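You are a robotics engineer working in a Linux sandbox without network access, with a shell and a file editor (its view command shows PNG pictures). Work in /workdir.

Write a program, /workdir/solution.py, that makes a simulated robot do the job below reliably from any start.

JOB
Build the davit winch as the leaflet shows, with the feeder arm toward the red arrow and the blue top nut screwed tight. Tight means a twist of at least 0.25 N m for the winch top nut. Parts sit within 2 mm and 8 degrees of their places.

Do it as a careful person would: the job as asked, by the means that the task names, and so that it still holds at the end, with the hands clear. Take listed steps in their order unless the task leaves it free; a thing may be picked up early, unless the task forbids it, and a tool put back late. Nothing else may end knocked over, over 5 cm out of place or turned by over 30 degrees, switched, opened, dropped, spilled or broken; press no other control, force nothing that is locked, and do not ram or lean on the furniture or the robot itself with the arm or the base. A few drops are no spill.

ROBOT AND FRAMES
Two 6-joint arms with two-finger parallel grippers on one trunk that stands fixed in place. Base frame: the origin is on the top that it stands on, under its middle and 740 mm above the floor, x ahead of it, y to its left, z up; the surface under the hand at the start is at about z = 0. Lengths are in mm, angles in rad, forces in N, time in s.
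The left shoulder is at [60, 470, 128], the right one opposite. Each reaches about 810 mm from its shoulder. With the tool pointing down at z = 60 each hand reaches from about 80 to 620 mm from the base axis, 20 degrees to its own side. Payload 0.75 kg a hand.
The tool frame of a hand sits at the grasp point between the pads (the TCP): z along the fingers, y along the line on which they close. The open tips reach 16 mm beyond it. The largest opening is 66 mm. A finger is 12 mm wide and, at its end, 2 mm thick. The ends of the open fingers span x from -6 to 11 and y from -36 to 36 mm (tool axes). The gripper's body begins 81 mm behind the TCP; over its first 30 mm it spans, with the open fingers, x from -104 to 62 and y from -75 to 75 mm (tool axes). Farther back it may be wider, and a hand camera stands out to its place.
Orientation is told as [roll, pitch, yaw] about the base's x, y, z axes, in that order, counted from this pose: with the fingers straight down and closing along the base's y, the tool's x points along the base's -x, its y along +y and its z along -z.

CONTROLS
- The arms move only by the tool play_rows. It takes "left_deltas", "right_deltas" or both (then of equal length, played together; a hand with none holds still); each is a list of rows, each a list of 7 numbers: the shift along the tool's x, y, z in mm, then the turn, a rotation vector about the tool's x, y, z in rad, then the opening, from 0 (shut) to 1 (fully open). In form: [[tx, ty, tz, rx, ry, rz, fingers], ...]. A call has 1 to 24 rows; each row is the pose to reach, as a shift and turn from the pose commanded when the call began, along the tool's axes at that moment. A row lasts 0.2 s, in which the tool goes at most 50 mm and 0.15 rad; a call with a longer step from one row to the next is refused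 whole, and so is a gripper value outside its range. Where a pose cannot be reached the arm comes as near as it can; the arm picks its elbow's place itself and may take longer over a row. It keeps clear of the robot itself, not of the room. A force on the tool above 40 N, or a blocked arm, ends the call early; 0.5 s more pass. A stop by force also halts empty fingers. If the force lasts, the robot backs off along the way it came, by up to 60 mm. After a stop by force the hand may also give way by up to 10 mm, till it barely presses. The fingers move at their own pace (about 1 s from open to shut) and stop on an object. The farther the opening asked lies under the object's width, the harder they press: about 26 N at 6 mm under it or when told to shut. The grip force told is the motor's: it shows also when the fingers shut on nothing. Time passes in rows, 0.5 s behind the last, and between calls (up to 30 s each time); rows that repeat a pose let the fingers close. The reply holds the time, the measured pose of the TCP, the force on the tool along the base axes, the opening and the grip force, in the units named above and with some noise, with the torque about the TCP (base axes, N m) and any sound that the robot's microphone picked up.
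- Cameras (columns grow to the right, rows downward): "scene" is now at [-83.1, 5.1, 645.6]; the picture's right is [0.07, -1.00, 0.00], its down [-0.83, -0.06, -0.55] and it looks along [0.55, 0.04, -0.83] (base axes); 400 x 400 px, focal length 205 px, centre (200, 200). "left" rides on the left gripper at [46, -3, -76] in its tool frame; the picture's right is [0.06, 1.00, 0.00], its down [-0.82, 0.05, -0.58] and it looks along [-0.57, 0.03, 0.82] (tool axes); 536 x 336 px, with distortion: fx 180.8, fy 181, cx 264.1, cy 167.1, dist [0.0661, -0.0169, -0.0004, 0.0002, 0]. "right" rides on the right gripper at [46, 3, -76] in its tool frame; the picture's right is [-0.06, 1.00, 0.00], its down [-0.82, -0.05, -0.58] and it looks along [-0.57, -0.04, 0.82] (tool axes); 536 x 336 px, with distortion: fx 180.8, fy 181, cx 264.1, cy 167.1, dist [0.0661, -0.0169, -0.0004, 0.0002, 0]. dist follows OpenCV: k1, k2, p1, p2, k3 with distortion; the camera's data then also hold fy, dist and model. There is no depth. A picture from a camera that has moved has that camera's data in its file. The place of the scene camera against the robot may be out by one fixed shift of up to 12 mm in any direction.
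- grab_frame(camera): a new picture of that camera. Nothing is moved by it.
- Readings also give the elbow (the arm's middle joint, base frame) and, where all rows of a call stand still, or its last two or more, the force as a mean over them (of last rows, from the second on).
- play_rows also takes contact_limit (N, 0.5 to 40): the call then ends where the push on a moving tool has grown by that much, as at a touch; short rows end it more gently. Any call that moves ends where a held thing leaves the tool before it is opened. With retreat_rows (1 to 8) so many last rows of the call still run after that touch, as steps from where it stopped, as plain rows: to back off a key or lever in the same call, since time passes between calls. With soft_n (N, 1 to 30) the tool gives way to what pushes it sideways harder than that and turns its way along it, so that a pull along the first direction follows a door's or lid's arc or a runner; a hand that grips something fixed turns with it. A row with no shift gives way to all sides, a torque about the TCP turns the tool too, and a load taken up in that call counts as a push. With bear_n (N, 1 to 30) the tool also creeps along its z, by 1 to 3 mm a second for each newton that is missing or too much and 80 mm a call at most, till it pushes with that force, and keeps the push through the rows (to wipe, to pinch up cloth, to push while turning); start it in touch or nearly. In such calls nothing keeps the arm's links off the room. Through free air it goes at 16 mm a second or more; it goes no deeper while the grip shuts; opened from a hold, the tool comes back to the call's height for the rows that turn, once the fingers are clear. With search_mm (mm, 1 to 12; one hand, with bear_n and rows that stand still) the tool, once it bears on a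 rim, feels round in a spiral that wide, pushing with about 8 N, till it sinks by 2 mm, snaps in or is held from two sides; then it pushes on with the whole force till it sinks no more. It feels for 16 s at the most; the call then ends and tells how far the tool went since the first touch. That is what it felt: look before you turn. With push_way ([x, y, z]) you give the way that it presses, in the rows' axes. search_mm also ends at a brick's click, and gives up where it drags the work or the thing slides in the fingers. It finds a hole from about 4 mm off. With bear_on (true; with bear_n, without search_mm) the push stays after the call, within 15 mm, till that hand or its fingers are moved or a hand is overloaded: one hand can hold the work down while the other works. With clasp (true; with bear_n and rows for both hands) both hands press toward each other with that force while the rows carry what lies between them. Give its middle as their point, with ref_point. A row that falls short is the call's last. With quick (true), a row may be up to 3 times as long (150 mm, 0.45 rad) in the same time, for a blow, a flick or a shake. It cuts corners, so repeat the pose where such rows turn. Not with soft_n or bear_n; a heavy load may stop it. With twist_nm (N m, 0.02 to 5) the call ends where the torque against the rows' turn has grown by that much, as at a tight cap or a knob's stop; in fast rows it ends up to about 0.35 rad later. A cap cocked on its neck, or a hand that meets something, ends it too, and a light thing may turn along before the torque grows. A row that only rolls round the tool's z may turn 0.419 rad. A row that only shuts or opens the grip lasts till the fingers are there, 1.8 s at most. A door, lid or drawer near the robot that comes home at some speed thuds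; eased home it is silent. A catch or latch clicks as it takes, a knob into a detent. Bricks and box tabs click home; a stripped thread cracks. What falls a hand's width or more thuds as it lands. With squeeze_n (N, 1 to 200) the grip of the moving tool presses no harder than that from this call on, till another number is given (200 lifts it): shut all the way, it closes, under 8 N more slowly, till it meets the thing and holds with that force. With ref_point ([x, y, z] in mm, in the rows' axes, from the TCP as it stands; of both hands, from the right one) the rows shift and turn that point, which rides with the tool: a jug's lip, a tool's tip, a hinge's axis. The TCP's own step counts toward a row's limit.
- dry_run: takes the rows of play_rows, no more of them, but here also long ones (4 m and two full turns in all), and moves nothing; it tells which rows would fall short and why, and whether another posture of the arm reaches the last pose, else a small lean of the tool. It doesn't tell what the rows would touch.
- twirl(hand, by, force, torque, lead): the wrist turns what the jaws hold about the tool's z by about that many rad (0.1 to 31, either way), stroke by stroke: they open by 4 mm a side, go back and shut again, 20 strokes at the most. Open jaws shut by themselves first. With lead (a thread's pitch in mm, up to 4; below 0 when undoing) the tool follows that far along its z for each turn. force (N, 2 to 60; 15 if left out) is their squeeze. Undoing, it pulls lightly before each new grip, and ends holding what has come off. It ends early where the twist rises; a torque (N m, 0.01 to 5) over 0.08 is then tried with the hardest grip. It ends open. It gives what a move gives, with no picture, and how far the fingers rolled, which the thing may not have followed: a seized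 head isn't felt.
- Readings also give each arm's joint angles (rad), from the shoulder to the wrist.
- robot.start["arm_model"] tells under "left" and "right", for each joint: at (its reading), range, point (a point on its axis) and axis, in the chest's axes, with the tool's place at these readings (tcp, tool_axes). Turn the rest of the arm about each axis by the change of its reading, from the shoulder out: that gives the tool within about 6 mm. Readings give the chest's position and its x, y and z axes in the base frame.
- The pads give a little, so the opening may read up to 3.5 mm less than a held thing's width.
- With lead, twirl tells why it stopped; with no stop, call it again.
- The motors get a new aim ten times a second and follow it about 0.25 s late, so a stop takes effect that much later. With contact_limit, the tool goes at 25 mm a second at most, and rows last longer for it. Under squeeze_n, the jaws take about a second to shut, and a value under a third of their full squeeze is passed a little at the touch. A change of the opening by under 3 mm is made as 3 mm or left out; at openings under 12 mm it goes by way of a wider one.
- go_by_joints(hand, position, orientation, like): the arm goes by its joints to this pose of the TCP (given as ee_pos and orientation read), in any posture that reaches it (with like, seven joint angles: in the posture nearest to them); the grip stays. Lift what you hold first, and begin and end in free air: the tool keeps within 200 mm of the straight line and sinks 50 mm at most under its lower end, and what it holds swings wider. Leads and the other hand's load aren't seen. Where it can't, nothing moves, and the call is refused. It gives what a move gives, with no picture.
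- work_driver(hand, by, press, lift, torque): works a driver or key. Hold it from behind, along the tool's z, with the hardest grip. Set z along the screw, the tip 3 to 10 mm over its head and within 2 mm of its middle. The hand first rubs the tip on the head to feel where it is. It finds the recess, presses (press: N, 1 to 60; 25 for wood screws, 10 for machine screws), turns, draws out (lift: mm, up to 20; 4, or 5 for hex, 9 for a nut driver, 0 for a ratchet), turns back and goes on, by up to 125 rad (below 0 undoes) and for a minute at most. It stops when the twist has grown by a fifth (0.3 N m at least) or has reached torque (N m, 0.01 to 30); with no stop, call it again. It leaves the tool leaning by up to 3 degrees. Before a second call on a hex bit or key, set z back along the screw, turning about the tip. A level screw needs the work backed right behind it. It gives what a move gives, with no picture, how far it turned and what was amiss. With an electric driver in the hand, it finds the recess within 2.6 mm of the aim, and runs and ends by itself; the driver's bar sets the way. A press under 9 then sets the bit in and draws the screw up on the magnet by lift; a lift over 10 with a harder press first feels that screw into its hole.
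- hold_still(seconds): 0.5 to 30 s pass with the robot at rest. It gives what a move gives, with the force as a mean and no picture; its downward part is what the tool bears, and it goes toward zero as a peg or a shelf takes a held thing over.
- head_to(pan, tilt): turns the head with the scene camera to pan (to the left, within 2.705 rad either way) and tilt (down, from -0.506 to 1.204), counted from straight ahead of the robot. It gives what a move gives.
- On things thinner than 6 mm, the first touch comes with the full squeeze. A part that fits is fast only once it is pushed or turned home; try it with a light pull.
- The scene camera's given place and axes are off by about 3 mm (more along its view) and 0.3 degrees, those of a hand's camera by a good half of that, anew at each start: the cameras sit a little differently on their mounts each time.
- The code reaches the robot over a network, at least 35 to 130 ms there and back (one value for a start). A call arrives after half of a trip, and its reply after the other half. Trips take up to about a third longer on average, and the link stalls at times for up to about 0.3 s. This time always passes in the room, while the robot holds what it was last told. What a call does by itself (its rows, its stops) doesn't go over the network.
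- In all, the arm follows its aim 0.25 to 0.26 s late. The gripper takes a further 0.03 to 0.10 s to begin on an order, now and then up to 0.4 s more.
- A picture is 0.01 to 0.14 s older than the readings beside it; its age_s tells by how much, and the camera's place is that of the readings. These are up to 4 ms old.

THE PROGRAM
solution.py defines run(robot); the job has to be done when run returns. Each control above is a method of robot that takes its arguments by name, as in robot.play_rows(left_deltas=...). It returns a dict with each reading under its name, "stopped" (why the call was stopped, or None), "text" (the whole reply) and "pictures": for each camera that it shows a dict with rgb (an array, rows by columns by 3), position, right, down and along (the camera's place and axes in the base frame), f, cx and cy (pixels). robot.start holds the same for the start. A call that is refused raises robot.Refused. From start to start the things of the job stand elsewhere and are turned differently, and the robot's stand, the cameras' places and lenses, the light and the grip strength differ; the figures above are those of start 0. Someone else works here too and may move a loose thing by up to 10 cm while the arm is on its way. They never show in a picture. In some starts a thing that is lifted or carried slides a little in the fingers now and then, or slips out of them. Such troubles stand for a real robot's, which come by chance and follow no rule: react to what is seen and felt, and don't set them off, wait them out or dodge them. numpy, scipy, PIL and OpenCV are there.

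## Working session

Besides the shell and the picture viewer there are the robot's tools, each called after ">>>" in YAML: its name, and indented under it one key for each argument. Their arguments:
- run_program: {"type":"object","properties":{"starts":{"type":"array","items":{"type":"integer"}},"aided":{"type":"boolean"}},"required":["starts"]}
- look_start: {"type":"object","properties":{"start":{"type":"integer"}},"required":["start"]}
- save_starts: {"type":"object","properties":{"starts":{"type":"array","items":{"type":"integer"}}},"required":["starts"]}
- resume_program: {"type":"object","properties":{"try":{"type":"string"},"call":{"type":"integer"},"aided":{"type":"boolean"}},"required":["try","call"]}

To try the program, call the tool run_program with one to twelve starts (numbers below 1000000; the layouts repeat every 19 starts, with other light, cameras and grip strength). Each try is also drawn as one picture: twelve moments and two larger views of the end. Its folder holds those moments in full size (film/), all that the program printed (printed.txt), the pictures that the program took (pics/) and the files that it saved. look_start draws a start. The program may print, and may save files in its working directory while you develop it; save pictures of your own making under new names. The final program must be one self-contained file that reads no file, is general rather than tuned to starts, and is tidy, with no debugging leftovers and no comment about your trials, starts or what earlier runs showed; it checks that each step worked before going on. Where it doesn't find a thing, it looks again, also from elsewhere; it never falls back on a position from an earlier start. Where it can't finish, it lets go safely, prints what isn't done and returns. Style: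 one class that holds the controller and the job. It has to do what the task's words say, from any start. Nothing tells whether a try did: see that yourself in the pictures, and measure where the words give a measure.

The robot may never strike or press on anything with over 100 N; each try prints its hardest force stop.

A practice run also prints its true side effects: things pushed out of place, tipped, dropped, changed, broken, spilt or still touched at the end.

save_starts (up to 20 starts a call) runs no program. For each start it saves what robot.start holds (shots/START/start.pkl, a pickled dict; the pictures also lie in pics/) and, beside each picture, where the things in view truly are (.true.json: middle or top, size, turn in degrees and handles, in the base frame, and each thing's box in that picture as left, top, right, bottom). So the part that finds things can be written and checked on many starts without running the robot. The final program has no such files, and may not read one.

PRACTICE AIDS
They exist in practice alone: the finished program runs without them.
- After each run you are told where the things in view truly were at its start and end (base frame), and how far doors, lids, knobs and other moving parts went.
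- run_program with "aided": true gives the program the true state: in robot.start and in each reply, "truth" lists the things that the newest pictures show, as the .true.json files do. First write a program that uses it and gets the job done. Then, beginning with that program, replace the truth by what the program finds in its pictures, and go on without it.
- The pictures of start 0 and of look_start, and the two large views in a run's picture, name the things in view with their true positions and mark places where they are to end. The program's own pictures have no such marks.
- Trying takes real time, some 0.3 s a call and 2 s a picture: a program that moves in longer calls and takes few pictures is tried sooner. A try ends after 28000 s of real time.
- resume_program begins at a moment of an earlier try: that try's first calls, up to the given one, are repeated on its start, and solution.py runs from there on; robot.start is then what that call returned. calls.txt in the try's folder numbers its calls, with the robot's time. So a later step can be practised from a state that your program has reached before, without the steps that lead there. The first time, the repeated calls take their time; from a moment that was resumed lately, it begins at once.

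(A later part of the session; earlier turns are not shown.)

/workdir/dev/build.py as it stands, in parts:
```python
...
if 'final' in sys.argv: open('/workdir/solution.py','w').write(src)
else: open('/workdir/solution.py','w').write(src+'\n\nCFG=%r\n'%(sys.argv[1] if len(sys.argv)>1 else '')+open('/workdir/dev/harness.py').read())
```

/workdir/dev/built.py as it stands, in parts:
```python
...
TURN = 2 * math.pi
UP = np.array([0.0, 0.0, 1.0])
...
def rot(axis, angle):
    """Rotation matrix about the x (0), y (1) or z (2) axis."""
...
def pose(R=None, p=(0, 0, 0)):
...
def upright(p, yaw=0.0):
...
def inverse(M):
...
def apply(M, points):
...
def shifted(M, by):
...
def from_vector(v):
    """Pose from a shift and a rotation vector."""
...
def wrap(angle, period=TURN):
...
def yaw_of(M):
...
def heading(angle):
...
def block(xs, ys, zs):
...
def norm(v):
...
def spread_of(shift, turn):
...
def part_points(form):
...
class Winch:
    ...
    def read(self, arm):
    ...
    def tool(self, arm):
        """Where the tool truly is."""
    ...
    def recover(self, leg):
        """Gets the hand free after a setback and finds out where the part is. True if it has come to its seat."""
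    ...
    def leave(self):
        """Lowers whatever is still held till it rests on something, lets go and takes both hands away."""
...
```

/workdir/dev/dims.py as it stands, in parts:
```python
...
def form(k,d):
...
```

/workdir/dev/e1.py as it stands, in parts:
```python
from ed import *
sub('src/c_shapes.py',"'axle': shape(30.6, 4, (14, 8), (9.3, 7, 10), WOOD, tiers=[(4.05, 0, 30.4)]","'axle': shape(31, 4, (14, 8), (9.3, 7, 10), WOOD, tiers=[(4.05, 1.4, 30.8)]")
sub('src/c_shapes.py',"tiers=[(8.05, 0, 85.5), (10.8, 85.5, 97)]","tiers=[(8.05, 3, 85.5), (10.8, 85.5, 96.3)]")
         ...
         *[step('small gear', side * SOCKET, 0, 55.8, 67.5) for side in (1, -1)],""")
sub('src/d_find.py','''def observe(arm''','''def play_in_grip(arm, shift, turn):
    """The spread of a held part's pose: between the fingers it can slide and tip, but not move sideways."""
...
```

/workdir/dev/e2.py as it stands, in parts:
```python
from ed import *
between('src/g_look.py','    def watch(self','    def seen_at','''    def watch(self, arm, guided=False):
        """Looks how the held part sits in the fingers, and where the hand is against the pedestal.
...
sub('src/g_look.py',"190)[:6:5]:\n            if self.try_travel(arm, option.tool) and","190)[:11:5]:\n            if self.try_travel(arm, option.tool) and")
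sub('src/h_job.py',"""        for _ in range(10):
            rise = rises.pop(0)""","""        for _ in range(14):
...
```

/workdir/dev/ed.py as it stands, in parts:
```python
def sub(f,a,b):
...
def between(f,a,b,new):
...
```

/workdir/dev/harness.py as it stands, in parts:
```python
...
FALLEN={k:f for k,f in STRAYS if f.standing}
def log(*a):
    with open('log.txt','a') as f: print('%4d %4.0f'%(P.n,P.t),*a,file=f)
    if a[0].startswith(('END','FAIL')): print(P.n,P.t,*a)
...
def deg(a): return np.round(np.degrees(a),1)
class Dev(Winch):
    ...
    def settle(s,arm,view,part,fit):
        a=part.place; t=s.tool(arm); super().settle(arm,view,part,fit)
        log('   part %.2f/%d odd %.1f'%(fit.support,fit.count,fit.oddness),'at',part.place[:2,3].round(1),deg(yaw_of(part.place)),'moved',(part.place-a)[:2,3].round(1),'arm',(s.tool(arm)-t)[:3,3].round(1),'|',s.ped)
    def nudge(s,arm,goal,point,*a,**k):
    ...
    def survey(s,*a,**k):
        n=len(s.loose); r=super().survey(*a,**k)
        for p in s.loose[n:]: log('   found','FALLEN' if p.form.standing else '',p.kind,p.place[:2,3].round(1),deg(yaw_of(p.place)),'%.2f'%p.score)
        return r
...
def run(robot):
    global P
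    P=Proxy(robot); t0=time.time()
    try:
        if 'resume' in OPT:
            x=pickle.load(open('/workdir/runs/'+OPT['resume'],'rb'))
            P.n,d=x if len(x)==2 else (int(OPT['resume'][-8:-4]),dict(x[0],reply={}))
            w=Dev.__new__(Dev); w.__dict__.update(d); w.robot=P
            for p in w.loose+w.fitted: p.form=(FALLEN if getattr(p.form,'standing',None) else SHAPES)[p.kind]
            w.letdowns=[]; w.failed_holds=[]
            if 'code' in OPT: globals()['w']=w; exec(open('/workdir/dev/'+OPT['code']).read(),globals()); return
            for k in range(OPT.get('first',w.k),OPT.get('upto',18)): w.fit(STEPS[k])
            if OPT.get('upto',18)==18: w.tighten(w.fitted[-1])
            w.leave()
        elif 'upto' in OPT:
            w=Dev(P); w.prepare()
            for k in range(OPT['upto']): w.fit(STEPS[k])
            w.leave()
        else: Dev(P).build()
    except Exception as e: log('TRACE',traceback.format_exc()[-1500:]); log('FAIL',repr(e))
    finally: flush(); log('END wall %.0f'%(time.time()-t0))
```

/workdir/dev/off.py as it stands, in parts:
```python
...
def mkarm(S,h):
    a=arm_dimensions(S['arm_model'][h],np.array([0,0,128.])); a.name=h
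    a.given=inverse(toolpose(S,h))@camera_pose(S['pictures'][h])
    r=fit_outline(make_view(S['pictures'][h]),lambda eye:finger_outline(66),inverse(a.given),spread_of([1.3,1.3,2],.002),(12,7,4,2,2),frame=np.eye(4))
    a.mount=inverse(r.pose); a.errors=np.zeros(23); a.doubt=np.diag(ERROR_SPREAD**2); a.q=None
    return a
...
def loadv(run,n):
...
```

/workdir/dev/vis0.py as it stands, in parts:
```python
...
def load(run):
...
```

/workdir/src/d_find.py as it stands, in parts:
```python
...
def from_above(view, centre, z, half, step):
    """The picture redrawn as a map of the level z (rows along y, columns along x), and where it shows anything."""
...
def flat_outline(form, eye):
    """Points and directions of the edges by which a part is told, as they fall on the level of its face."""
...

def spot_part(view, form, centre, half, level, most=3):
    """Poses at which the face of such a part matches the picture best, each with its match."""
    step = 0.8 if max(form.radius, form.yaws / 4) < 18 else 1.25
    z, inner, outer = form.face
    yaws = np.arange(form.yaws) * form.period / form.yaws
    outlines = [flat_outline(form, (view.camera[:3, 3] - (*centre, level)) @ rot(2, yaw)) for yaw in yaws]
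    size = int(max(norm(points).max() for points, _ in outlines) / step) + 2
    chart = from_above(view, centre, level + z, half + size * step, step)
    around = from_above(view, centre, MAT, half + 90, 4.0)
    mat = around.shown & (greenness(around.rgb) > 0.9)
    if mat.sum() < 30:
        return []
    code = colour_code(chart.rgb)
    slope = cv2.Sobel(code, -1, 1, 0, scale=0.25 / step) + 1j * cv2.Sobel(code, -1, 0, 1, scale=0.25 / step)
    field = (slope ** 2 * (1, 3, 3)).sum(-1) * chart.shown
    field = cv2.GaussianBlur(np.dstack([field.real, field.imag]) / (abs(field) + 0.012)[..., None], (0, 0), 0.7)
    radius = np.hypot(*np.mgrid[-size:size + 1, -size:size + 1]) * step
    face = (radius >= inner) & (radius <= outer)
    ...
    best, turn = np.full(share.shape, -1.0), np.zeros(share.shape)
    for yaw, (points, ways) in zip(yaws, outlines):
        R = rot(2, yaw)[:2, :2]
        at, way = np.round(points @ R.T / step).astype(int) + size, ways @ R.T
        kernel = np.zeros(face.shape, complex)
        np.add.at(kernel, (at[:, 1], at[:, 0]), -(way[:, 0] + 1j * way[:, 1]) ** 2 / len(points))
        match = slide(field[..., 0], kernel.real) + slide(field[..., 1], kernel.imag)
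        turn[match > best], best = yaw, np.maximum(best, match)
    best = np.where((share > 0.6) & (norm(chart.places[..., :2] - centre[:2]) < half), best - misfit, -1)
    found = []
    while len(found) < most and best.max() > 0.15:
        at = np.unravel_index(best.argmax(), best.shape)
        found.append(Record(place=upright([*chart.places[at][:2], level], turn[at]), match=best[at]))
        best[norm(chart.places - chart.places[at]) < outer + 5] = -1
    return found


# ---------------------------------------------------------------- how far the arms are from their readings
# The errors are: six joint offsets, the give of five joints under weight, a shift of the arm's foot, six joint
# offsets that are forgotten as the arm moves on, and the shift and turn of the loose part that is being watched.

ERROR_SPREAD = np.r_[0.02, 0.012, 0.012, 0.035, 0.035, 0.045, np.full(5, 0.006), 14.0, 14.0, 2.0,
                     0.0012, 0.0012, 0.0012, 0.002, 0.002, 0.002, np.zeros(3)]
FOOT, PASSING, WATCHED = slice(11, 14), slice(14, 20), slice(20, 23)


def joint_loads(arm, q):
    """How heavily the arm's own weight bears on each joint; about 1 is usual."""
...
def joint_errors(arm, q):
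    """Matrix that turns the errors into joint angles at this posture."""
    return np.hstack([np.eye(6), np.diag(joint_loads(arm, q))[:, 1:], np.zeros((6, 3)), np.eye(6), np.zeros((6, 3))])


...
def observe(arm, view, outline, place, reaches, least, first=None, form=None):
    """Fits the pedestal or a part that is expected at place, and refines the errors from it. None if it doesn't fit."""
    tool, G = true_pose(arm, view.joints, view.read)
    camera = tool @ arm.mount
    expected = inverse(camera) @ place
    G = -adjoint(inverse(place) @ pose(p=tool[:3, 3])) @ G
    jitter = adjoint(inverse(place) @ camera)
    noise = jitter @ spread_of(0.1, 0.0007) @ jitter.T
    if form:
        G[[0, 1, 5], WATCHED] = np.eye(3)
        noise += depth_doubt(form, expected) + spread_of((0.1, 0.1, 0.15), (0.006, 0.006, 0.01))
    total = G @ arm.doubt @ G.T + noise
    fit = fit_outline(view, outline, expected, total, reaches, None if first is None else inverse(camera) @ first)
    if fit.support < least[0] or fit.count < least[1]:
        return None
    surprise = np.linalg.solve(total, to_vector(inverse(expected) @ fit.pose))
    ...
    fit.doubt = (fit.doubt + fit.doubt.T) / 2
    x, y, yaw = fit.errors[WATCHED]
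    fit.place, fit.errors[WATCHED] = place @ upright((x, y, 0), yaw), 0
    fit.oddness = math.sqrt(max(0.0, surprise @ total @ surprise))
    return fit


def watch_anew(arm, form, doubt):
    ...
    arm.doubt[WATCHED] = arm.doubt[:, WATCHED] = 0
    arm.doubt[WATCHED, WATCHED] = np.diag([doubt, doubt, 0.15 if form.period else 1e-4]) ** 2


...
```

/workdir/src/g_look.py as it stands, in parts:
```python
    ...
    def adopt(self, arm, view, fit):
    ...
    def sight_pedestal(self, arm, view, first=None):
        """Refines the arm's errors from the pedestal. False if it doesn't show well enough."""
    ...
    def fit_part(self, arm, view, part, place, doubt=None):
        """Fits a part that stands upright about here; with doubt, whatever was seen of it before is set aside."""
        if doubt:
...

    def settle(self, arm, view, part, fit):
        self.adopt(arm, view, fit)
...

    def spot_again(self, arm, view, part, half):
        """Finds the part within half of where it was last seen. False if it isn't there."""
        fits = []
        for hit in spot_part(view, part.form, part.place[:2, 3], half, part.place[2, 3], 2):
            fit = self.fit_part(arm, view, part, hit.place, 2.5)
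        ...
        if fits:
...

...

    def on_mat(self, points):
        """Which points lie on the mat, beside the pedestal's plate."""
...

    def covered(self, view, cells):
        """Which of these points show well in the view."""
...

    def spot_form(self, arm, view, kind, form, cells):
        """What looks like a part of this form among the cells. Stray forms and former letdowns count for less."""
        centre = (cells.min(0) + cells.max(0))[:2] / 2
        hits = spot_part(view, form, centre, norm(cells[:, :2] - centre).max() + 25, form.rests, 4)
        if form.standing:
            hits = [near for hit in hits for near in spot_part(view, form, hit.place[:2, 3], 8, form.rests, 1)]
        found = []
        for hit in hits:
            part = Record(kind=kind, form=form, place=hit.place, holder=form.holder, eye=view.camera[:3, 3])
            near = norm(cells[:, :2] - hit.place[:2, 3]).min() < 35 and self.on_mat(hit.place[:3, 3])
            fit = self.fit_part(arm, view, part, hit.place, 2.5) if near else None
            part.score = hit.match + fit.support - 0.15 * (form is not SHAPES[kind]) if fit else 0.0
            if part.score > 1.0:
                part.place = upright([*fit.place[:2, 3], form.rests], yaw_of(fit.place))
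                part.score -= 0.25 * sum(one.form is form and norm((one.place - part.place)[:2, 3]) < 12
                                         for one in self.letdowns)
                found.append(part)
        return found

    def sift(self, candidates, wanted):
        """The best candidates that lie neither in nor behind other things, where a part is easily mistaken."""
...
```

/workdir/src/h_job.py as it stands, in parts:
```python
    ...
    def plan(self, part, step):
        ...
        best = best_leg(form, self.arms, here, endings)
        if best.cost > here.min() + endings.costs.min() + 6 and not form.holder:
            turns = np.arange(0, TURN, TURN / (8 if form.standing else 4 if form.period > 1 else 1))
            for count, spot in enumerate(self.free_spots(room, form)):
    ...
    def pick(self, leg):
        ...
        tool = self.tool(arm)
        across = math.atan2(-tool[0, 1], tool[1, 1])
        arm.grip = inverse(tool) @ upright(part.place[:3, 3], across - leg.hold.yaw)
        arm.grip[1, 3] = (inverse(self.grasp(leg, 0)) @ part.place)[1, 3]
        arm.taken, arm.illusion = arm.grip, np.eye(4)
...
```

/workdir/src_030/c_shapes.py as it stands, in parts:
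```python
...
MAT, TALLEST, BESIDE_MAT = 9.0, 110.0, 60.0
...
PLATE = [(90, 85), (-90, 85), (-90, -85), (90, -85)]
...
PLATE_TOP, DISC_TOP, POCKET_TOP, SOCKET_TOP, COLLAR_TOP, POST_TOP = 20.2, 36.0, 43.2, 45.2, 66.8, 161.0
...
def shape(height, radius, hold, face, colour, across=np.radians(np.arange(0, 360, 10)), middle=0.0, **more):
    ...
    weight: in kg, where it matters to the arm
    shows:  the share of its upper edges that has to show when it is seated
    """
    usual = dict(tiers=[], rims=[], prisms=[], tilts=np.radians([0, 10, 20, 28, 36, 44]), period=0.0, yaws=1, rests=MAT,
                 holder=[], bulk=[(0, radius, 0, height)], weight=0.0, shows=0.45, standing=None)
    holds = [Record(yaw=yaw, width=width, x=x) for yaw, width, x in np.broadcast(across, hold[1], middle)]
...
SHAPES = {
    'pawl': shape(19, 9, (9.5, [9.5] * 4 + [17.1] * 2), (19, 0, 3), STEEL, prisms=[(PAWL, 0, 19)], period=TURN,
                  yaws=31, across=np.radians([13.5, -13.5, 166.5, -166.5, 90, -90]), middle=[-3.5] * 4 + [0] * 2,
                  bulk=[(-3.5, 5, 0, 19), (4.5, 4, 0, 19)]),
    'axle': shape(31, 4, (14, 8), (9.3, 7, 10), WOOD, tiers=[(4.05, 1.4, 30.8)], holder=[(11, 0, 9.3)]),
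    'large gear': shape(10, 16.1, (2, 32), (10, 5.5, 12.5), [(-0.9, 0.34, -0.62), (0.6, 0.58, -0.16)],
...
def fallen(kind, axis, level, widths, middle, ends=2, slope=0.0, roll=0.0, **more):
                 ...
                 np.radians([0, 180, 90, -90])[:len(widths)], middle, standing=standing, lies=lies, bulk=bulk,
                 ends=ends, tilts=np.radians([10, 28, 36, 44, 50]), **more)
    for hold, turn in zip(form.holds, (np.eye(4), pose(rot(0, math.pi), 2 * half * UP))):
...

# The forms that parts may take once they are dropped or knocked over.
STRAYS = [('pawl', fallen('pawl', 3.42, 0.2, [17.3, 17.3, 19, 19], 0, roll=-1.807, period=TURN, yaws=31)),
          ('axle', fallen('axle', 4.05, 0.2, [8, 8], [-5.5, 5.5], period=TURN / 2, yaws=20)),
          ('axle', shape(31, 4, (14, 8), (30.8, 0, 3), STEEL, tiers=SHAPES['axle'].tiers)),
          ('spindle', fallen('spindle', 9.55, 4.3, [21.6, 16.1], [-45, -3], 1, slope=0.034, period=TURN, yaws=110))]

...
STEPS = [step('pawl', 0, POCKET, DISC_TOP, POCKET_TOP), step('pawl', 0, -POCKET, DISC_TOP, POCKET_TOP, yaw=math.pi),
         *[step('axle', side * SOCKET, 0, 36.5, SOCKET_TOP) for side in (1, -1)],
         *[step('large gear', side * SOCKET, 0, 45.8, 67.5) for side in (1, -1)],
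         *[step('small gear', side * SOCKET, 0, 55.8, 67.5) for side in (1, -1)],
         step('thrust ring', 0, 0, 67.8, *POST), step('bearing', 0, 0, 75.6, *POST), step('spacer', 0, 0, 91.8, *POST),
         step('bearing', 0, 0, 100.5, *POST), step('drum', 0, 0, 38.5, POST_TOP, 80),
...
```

```bash
cd /workdir/dev; cat > e31.py <<'E'
from ed import *
# shapes
sub('src/c_shapes.py',"""    shows:  the share of its upper edges that has to show when it is seated
""","""    shows:  the share of its upper edges that has to show when it is seated
    rarity: by how much a match counts for less because a part seldom lies so
""")
sub('src/c_shapes.py',"shows=0.45, standing=None)","shows=0.45, rarity=0.0, standing=None,\n                 askew=False)")
sub('src/c_shapes.py',"ends=ends, tilts=np.radians([10, 28, 36, 44, 50]), **more)","ends=ends, tilts=np.radians([10, 28, 36, 44, 50]), rarity=0.15, **more)")
sub('src/c_shapes.py',"""# The forms that parts may take""",'''def askew(kind):
    """A flat part that leans on something or has landed on the pedestal's plate."""
    return Record(**{**vars(SHAPES[kind]), 'askew': True, 'holder': [], 'rests': 15.0, 'rarity': 0.25})


# The forms that parts may take''')
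sub('src/c_shapes.py',"STEEL, tiers=SHAPES['axle'].tiers)),","STEEL, tiers=SHAPES['axle'].tiers, rarity=0.15)),")
sub('src/c_shapes.py',"period=TURN, yaws=110))]","period=TURN, yaws=110)),\n          *[(kind, askew(kind)) for kind, form in SHAPES.items() if form.height < 2 * form.radius]]")
# search
sub('src/d_find.py','''def spot_part(view, form, centre, half, level, most=3):
    """Poses at which the face of such a part matches the picture best, each with its match."""
''','''def spot_part(view, form, place, half, most):
    """The poses, in the plane of this one and within half of it, at which such a part's face matches best."""
''')
sub('src/d_find.py',"""    outlines = [flat_outline(form, (view.camera[:3, 3] - (*centre, level)) @ rot(2, yaw)) for yaw in yaws]
""","""    local = Record(**{**vars(view), 'camera': inverse(place) @ view.camera})
    outlines = [flat_outline(form, local.camera[:3, 3] @ rot(2, yaw)) for yaw in yaws]
""")
sub('src/d_find.py',"""    chart = from_above(view, centre, level + z, half + size * step, step)
    around = from_above(view, centre, MAT, half + 90, 4.0)
""","""    chart = from_above(local, (0, 0), z, half + size * step, step)
    around = from_above(view, place[:2, 3], MAT, half + 90, 4.0)
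""")
sub('src/d_find.py',"norm(chart.places[..., :2] - centre[:2]) < half","norm(chart.places[..., :2]) < half")
sub('src/d_find.py',"place=upright([*chart.places[at][:2], level], turn[at]), match","place=place @ upright([*chart.places[at][:2], 0], turn[at]), match")
sub('src/d_find.py',"""    return found


# ---------------------------------------------------------------- how far the arms""",'''    return found


def spot_closer(view, form, place):
    """The best matches near a rough one. A part that lies askew is tried leaning every way."""
    face = pose(p=form.face[0] * UP)
    leans = [tilt * heading(way) for tilt in (0.22, 0.42) for way in np.arange(0, TURN, TURN / 8) if form.askew]
    hits = [hit for lean in [(0, 0, 0), *leans]
            for hit in spot_part(view, form, place @ face @ from_vector((0, 0, 0, *lean)) @ inverse(face), 8, 1)]
    return sorted(hits, key=lambda hit: -hit.match)[:2]


# ---------------------------------------------------------------- how far the arms''')
sub('src/d_find.py',"0.002, 0.002, 0.002, np.zeros(3)]","0.002, 0.002, 0.002, np.zeros(6)]")
sub('src/d_find.py',"slice(20, 23)","slice(20, 26)")
sub('src/d_find.py',"np.eye(6), np.zeros((6, 3))])","np.eye(6), np.zeros((6, 6))])")
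sub('src/d_find.py',"G[[0, 1, 5], WATCHED] = np.eye(3)","G[:, WATCHED] = np.eye(6)")
sub('src/d_find.py',"""    x, y, yaw = fit.errors[WATCHED]
    fit.place, fit.errors[WATCHED] = place @ upright((x, y, 0), yaw), 0
""","""    fit.place, fit.errors[WATCHED] = place @ from_vector(fit.errors[WATCHED]), 0
""")
sub('src/d_find.py',"""    arm.doubt[WATCHED, WATCHED] = np.diag([doubt, doubt, 0.15 if form.period else 1e-4]) ** 2
""","""    rise, lean = (1.5 * doubt, 0.12) if form.askew else (0, 0)
    arm.doubt[WATCHED, WATCHED] = spread_of((doubt, doubt, rise), (lean, lean, 0.15 if form.period else 1e-4))
""")
# looking
sub('src/g_look.py',"Fits a part that stands upright about here;","Fits a part that lies about here;")
between('src/g_look.py',"    def settle(","    def spot_again(",'''    def resting(self, form, place, eye):
        """The place, moved along the line of sight till the part bears on the mat or the plate."""
        points, ray = apply(place, part_points(form)), place[:3, 3] - eye
        above = (points[:, 2] - np.where(self.on_plate(points, 3), PLATE_TOP, MAT)).min()
        return shifted(place, -above * ray / ray[2]) if form.askew else place

    def settle(self, arm, view, part, fit):
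        self.adopt(arm, view, fit)
        turn, period = yaw_of(inverse(part.place) @ fit.place), part.form.period
        place = fit.place @ pose(rot(2, (period and wrap(turn, period)) - turn))
        part.place = self.resting(part.form, place, view.camera[:3, 3])

''')
sub('src/g_look.py',"spot_part(view, part.form, part.place[:2, 3], half, part.place[2, 3], 2)","spot_part(view, part.form, part.place, half, 2)")
between('src/g_look.py',"    def on_mat(","    def covered(",'''    def on_plate(self, points, margin=0):
        return (abs(apply(inverse(self.pedestal), points)[..., :2]) < np.subtract(PLATE[0], margin)).all(-1)

    def on_mat(self, points):
        return (abs(apply(inverse(self.mat.place), points)[..., :2]) < self.mat.half).all(-1)

    def mat_cells(self, step, margin):
        xs, ys = [np.linspace(-half, half, round(2 * half / step) + 1) for half in self.mat.half - margin]
        cells = apply(self.mat.place, block(xs, ys, (0,)))
        return cells[~self.on_plate(cells)]

''')
between('src/g_look.py',"    def spot_form(","    def sift(",'''    def spot_form(self, arm, view, kind, form, cells):
        """What looks like a part of this form among the cells. Rare forms and former letdowns count for less."""
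        centre, eye = (cells.min(0) + cells.max(0))[:2] / 2, view.camera[:3, 3]
        hits = spot_part(view, form, upright([*centre, form.rests]), norm(cells[:, :2] - centre).max() + 25, 4)
        if form.standing or form.askew:
            hits = [closer for hit in hits for closer in spot_closer(view, form, hit.place)]
        found = []
        for hit in hits:
            part, at = Record(kind=kind, form=form, place=hit.place, holder=form.holder, eye=eye), hit.place[:3, 3]
            near = form.askew if self.on_plate(at) else self.on_mat(at) and norm((cells - at)[:, :2]).min() < 35
            fit = self.fit_part(arm, view, part, hit.place, 2.5) if near else None
            part.score = hit.match + fit.support - form.rarity if fit else 0.0
            if part.score > 1.0:
                part.place = self.resting(form, fit.place, eye)
                part.score -= 0.25 * sum(one.form is form and norm((one.place - part.place)[:2, 3]) < 12
                                         for one in self.letdowns)
                found.append(part)
        return found

''')
# job
sub('src/h_job.py',"""        across = math.atan2(-tool[0, 1], tool[1, 1])
        arm.grip = inverse(tool) @ upright(part.place[:3, 3], across - leg.hold.yaw)
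""","""        x, y, _ = tool[:3, 1] @ part.place[:3, :3]
        arm.grip = inverse(tool) @ part.place @ pose(rot(2, math.atan2(-x, y) - leg.hold.yaw))
""")
sub('src/h_job.py',"""        if best.cost > here.min() + endings.costs.min() + 6 and not form.holder:
""","""        needs_holder = form.holder or part_points(form)[:, 2].min() < 0
        if best.cost > here.min() + endings.costs.min() + 6 and not needs_holder:
""")
# dev loaders
PAD='''
def upgrade(w):
    for a in w.arms:
        if len(a.errors)<26: a.errors=np.r_[a.errors,0,0,0]; a.doubt=np.pad(a.doubt,(0,3)); a.doubt[20:]=0; a.doubt[:,20:]=0
    for p in w.loose+w.fitted: p.form=(FALLEN if getattr(p.form,'standing',None) else ASKEW if getattr(p.form,'askew',0) else SHAPES)[p.kind]
    w.letdowns=[]; w.failed_holds=[]
ASKEW={k:f for k,f in STRAYS if f.askew}
'''
sub('dev/off.py',"IDX=[0",PAD[1:]+"IDX=[0")
sub('dev/off.py',"""    for p in w.loose+w.fitted: p.form=(FALLEN if getattr(p.form,'standing',None) else SHAPES)[p.kind]
    w.letdowns=[]; w.failed_holds=[]
    a=[""","""    upgrade(w)
    a=[""")
sub('dev/off.py',"np.zeros(23)","np.zeros(26)")
sub('dev/harness.py',"""            for p in w.loose+w.fitted: p.form=(FALLEN if getattr(p.form,'standing',None) else SHAPES)[p.kind]
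            w.letdowns=[]; w.failed_holds=[]
""","""            upgrade(w)
""")
sub('dev/harness.py',"def log(*a):",PAD[1:]+"def log(*a):")
sub('dev/harness.py',"'at',part.place[:2,3].round(1),deg(yaw_of(part.place)),'moved'","'at',part.place[:2,3].round(1),deg(yaw_of(part.place)),('z %.1f lean %s'%(part.place[2,3],deg(part.place[:2,2])) if part.form.askew else ''),'moved'")
sub('dev/harness.py',"'FALLEN' if p.form.standing else '',p.kind,p.place[:2,3].round(1)","'FALLEN' if p.form.standing else 'ASKEW %s'%deg(p.place[:2,2]) if p.form.askew else '',p.kind,p.place[:3,3].round(1)")
E
python3 e31.py && python3 build.py "draw=0" && cat > a2.py <<'E'
from off import *
run=sys.argv[1]; kind=sys.argv[2]; ims=[]
for n in sys.argv[3:]:
    w,a,v=loadv(run,n); v.camera=w.tool(a)@a.mount; w.sight_pedestal(a,v)
    w.loose=[p for p in w.loose if p.kind!=kind]
    cells=w.mat_cells(25,20); sh=w.covered(v,cells); t=time.time(); c=[]
    if not sh.any(): continue
    for k,f in [*SHAPES.items(),*STRAYS]:
        if k==kind: c+=w.spot_form(a,v,k,f,cells[sh])
    ch=w.sift(c,[kind]*3)
    print(n,'%.1fs'%(time.time()-t),len(c),' | '.join('%s %.2f %s %s'%('A' if p.form.askew else 'F',p.score,p.place[:3,3].round(1),np.degrees(p.place[:2,2]).round()) for p in ch))
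E
python3 a2.py 030_start110 'black jaw' 551 553 555 557 559 561 564 566 568 571 573 575 577 579 581 583 585 589 593 595 597 600; python3 p2.py 0
```

```text
551 1.7s 2 A 1.24 [488.7  86.9  18.2] [14.  1.]
553 0.9s 2 A 1.18 [488.8  86.8  18.1] [14.  0.]
555 0.3s 0 
557 0.4s 0 
559 0.5s 0 
561 0.6s 0 
564 0.7s 0 
566 0.8s 1 A 1.13 [489.1  86.2  18.1] [14.  0.]
568 0.3s 0 
571 0.7s 0 
573 0.7s 0 
575 0.4s 0 
577 0.6s 0 
579 0.3s 0 
581 0.3s 0 
583 1.0s 0 
585 0.4s 0 
589 0.3s 0 
593 0.5s 0 
595 0.2s 0 
597 0.9s 1 A 1.10 [489.   86.   18.1] [14. -0.]
600 0.8s 0 
0 (np.float64(6.27302374814991), 'axle') [195. 258.] link 7 dist 86 slow 0.6 t 74 pawl:r36/5.7 RELAY pawl:r10/9.6 pawl:r36/4.6 axle:l20/0.9 axle:r20/0.9 large:l28/0.8 large:r28/0.7 small:l36/7.2(11) small:r20/3.8 thrus:l20/0.7 beari:l20/1.9 space:r28/4.3 beari:r28/3.2 drum:l10/0.0 black:l28/1.0 grey :l28/2.2(15) feede:l10/3.9 spind:l20/3.5 top n:l36/8.7(7) stroke left 4.4
```

```bash
cd /workdir/dev; cat > a3.py <<'E'
from off import *
import re
# askew forms tried on survey views where every part is known: what else passes, and how true flat parts score
for run in sys.argv[1:]:
    L=open(f'/workdir/runs/{run}/log.txt').read().split('\n')
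    k=[i for i,l in enumerate(L) if 'CAL right' in l][0]; e=[i for i,l in enumerate(L) if 'SNAP 00' in l][0]
    ns=[int(l.split()[0]) for l in L[k:e] if re.search(r'(left|right) ped',l)]
    d=pickle.load(open(f'/workdir/runs/{run}/st/00.pkl','rb'))[1]; W=Record(**d); upgrade(W)
    for n in ns:
        w,a,v=loadv(run,n); v.camera=w.tool(a)@a.mount; w.sight_pedestal(a,v)
        cells=w.mat_cells(25,20); w.loose=W.loose; sh=w.covered(v,cells); out=[]
        for kind,f in ASKEW.items():
            w.loose=[p for p in W.loose if p.kind!=kind]; own=[p for p in W.loose if p.kind==kind]
            A=w.sift(w.spot_form(a,v,kind,f,cells[sh]),[kind]*4); F=w.sift(w.spot_form(a,v,kind,SHAPES[kind],cells[sh]),[kind]*4)
            for p in A:
                dd=min(norm((p.place-o.place)[:2,3]) for o in own); fl=[q.score for q in F if norm((p.place-q.place)[:2,3])<12]
                out.append('%s%s %.2f/%s %.0f°'%('FALSE %s '%p.place[:2,3].round() if dd>12 else '',kind,p.score,'%.2f'%fl[0] if fl else '-',np.degrees(norm(p.place[:2,2]))))
        print(run,n,' | '.join(out),flush=True)
E
time python3 a3.py 030_start100 030_start103 030_start108 030_start111
```

```text
030_start100 22 thrust ring 1.44/1.67 0° | bearing 1.22/1.42 3° | bearing 1.16/1.34 4° | spacer 1.37/1.65 2°
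030_start100 24 thrust ring 1.57/1.81 1° | bearing 1.15/1.40 4°
030_start100 27 top nut 1.49/1.71 1°
030_start100 29 
030_start100 31 
030_start100 33 thrust ring 1.65/1.92 2° | bearing 1.33/1.54 4° | bearing 1.25/1.55 1°
030_start100 35 small gear 1.36/1.63 0° | small gear 1.34/1.61 1° | bearing 1.34/1.58 2° | bearing 1.31/1.58 2° | spacer 1.56/1.80 1°
030_start103 22 large gear 1.06/1.30 2° | small gear 1.17/1.40 8° | small gear 1.01/1.26 8° | bearing 1.25/- 4°
030_start103 24 
030_start103 27 top nut 1.47/1.74 0°
030_start103 29 
030_start103 31 
030_start103 33 thrust ring 1.26/1.50 1° | bearing 1.23/1.49 2°
030_start108 22 large gear 1.19/1.43 1° | large gear 1.11/1.37 1° | small gear 1.29/1.48 1° | small gear 1.17/1.47 6° | bearing 1.31/- 2°
030_start108 24 small gear 1.06/1.31 2° | small gear 1.04/1.31 2°
030_start108 27 grey jaw 1.17/- 0° | top nut 1.55/1.80 1°
030_start108 29 
030_start108 31 large gear 1.28/1.56 0° | large gear 1.24/1.55 0° | small gear 1.36/1.57 1° | small gear 1.23/- 1°
030_start108 33 bearing 1.30/- 2°
030_start111 24 small gear 1.14/1.36 6° | thrust ring 1.31/- 1° | bearing 1.24/- 2°
030_start111 27 top nut 1.51/1.76 1°
Still running in the background as job /tmp/bash_jobs.1000/1c671cb36289 (pid 10496).
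```

```bash
cd /workdir/dev; kill -- -$(cat /tmp/bash_jobs.1000/1c671cb36289/pid); grep -l "w\.\(recover\|drop\)" *.py; for f in $(grep -l "w\.\(recover\|drop\)" *.py | grep -v "^e[0-9]\|harness" | tail -3); do echo "== $f"; cat $f; done; sed -n 540,550p ../runs/030_start110/calls.txt | cut -c1-150
```

```text
c2.py
== c2.py
arm=w.arms[1]; part=min(w.lying_about('pawl'),key=lambda p:norm(p.place[:2,3]-(166,-212)))
w.let_go(arm); w.look_again(part.place[:3,3]*(1,1,0),part)
p=w.lying_about('axle')[0]; w.loose=[q for q in w.loose if q is not p]; w.holders+=bulk_of(p)
w.drop=('axle',390,-50,50,0.45)
w.fit(STEPS[2]); w.leave()
540 793.9 s grab_frame
541 796.2 s play_rows
542 797.9 s play_rows
543 798.0 s grab_frame
544 800.8 s play_rows
545 801.6 s go_by_joints
546 803.2 s play_rows
547 804.9 s play_rows
548 805.0 s grab_frame
549 806.4 s grab_frame
550 809.4 s play_rows
```

```bash
cd /workdir/dev; cat > e32.py <<'E'
from ed import *
sub('src/c_shapes.py',"""    rarity: by how much a match counts for less because a part seldom lies so
""","")
sub('src/c_shapes.py',"shows=0.45, rarity=0.0, standing=None,\n                 askew=False)","shows=0.45, standing=None, askew=False)")
sub('src/c_shapes.py',"rarity=0.15, **more)","**more)")
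sub('src/c_shapes.py',", 'rarity': 0.25}","}")
sub('src/c_shapes.py',".tiers, rarity=0.15)),",".tiers)),")
sub('src/g_look.py',"fit.support - form.rarity if","fit.support - 0.15 * (form is not SHAPES[kind]) if")
sub('src/g_look.py',"Rare forms and former","Stray forms and former")
E
python3 e32.py; cat > c3.py <<'E'
w.recover(w.leg)
w.fit(STEPS[13])
for k,(kind,x,y,z) in ((14,('grey jaw',112,25,62)),(15,('feeder arm',235,20,85)),(16,(None,0,0,0)),(17,('top nut',76,-68,60))):
    w.drop=(kind,*apply(w.pedestal,(x,y,z)),0.0)
    w.fit(STEPS[k])
w.leave()
E
python3 build.py "draw=0,resume='030_start110/st/r0545.pkl',code='c3.py',calls=1300"
```

```text
(no output)
```

>>> resume_program:
  try: "030_start110"
  call: 545

```text
start 110: the program ran to its end; ended at 1151 s after 268 calls; force stops 1, the hardest at 50 N; side effects: none; picture: runs/031_start110/film.png
truly, at the start (base frame, mm): gear axle middle [339.0, -120.0, 25.0], turned 45.0 degrees; large winch gear middle [297.0, -163.0, 14.0], turned 45.0 degrees; gear axle middle [297.0, -78.0, 25.0], turned 45.0 degrees; large winch gear middle [255.0, -120.0, 14.0], turned 45.0 degrees; thrust ring middle [233.0, -28.0, 13.0], turned 45.0 degrees; roller bearing middle [177.0, -85.0, 17.0], turned 45.0 degrees; bearing spacer middle [124.0, -138.0, 14.0], turned 45.0 degrees; roller bearing middle [124.0, -32.0, 17.0], turned 45.0 degrees; winch drum middle [453.0, 240.0, 49.0], turned 45.0 degrees; black tailing jaw middle [544.0, 106.0, 16.0], turned 45.0 degrees; grey tailing jaw middle [619.0, 180.0, 16.0], turned 45.0 degrees; line feeder arm middle [590.0, 300.0, 30.0], turned 45.0 degrees; winch spindle middle [182.0, 30.0, 58.0], turned 45.0 degrees; winch top nut middle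 [679.0, 240.0, 16.0], turned 45.0 degrees; winch leaflet middle [176.0, 262.0, 133.0], turned 43.0 degrees; winch pedestal middle [357.0, 74.0, 85.0], turned 45.0 degrees
truly, at the end (base frame, mm): winch drum middle [357.0, 75.0, 78.0], turned 23.0 degrees; black tailing jaw middle [358.0, 74.0, 125.0], turned 10.0 degrees; grey tailing jaw middle [357.0, 74.0, 138.0], turned 19.0 degrees; line feeder arm middle [368.0, 84.0, 137.0], turned 42.0 degrees; winch spindle middle [357.0, 75.0, 125.0], turned 61.0 degrees; winch top nut middle [357.0, 74.0, 166.0], turned -7.0 degrees; winch leaflet middle [176.0, 262.0, 133.0], turned 43.0 degrees
truly, parts that move: blue mailer front wall turns from 90 (shut) to 0 (open) degrees: 0 at the start, 0 to 0 on the way, 0 at the end
grey jaw: test drop
feeder arm: test drop
top nut: a move was cut short (None)
813 1151.3 END wall 1575
```

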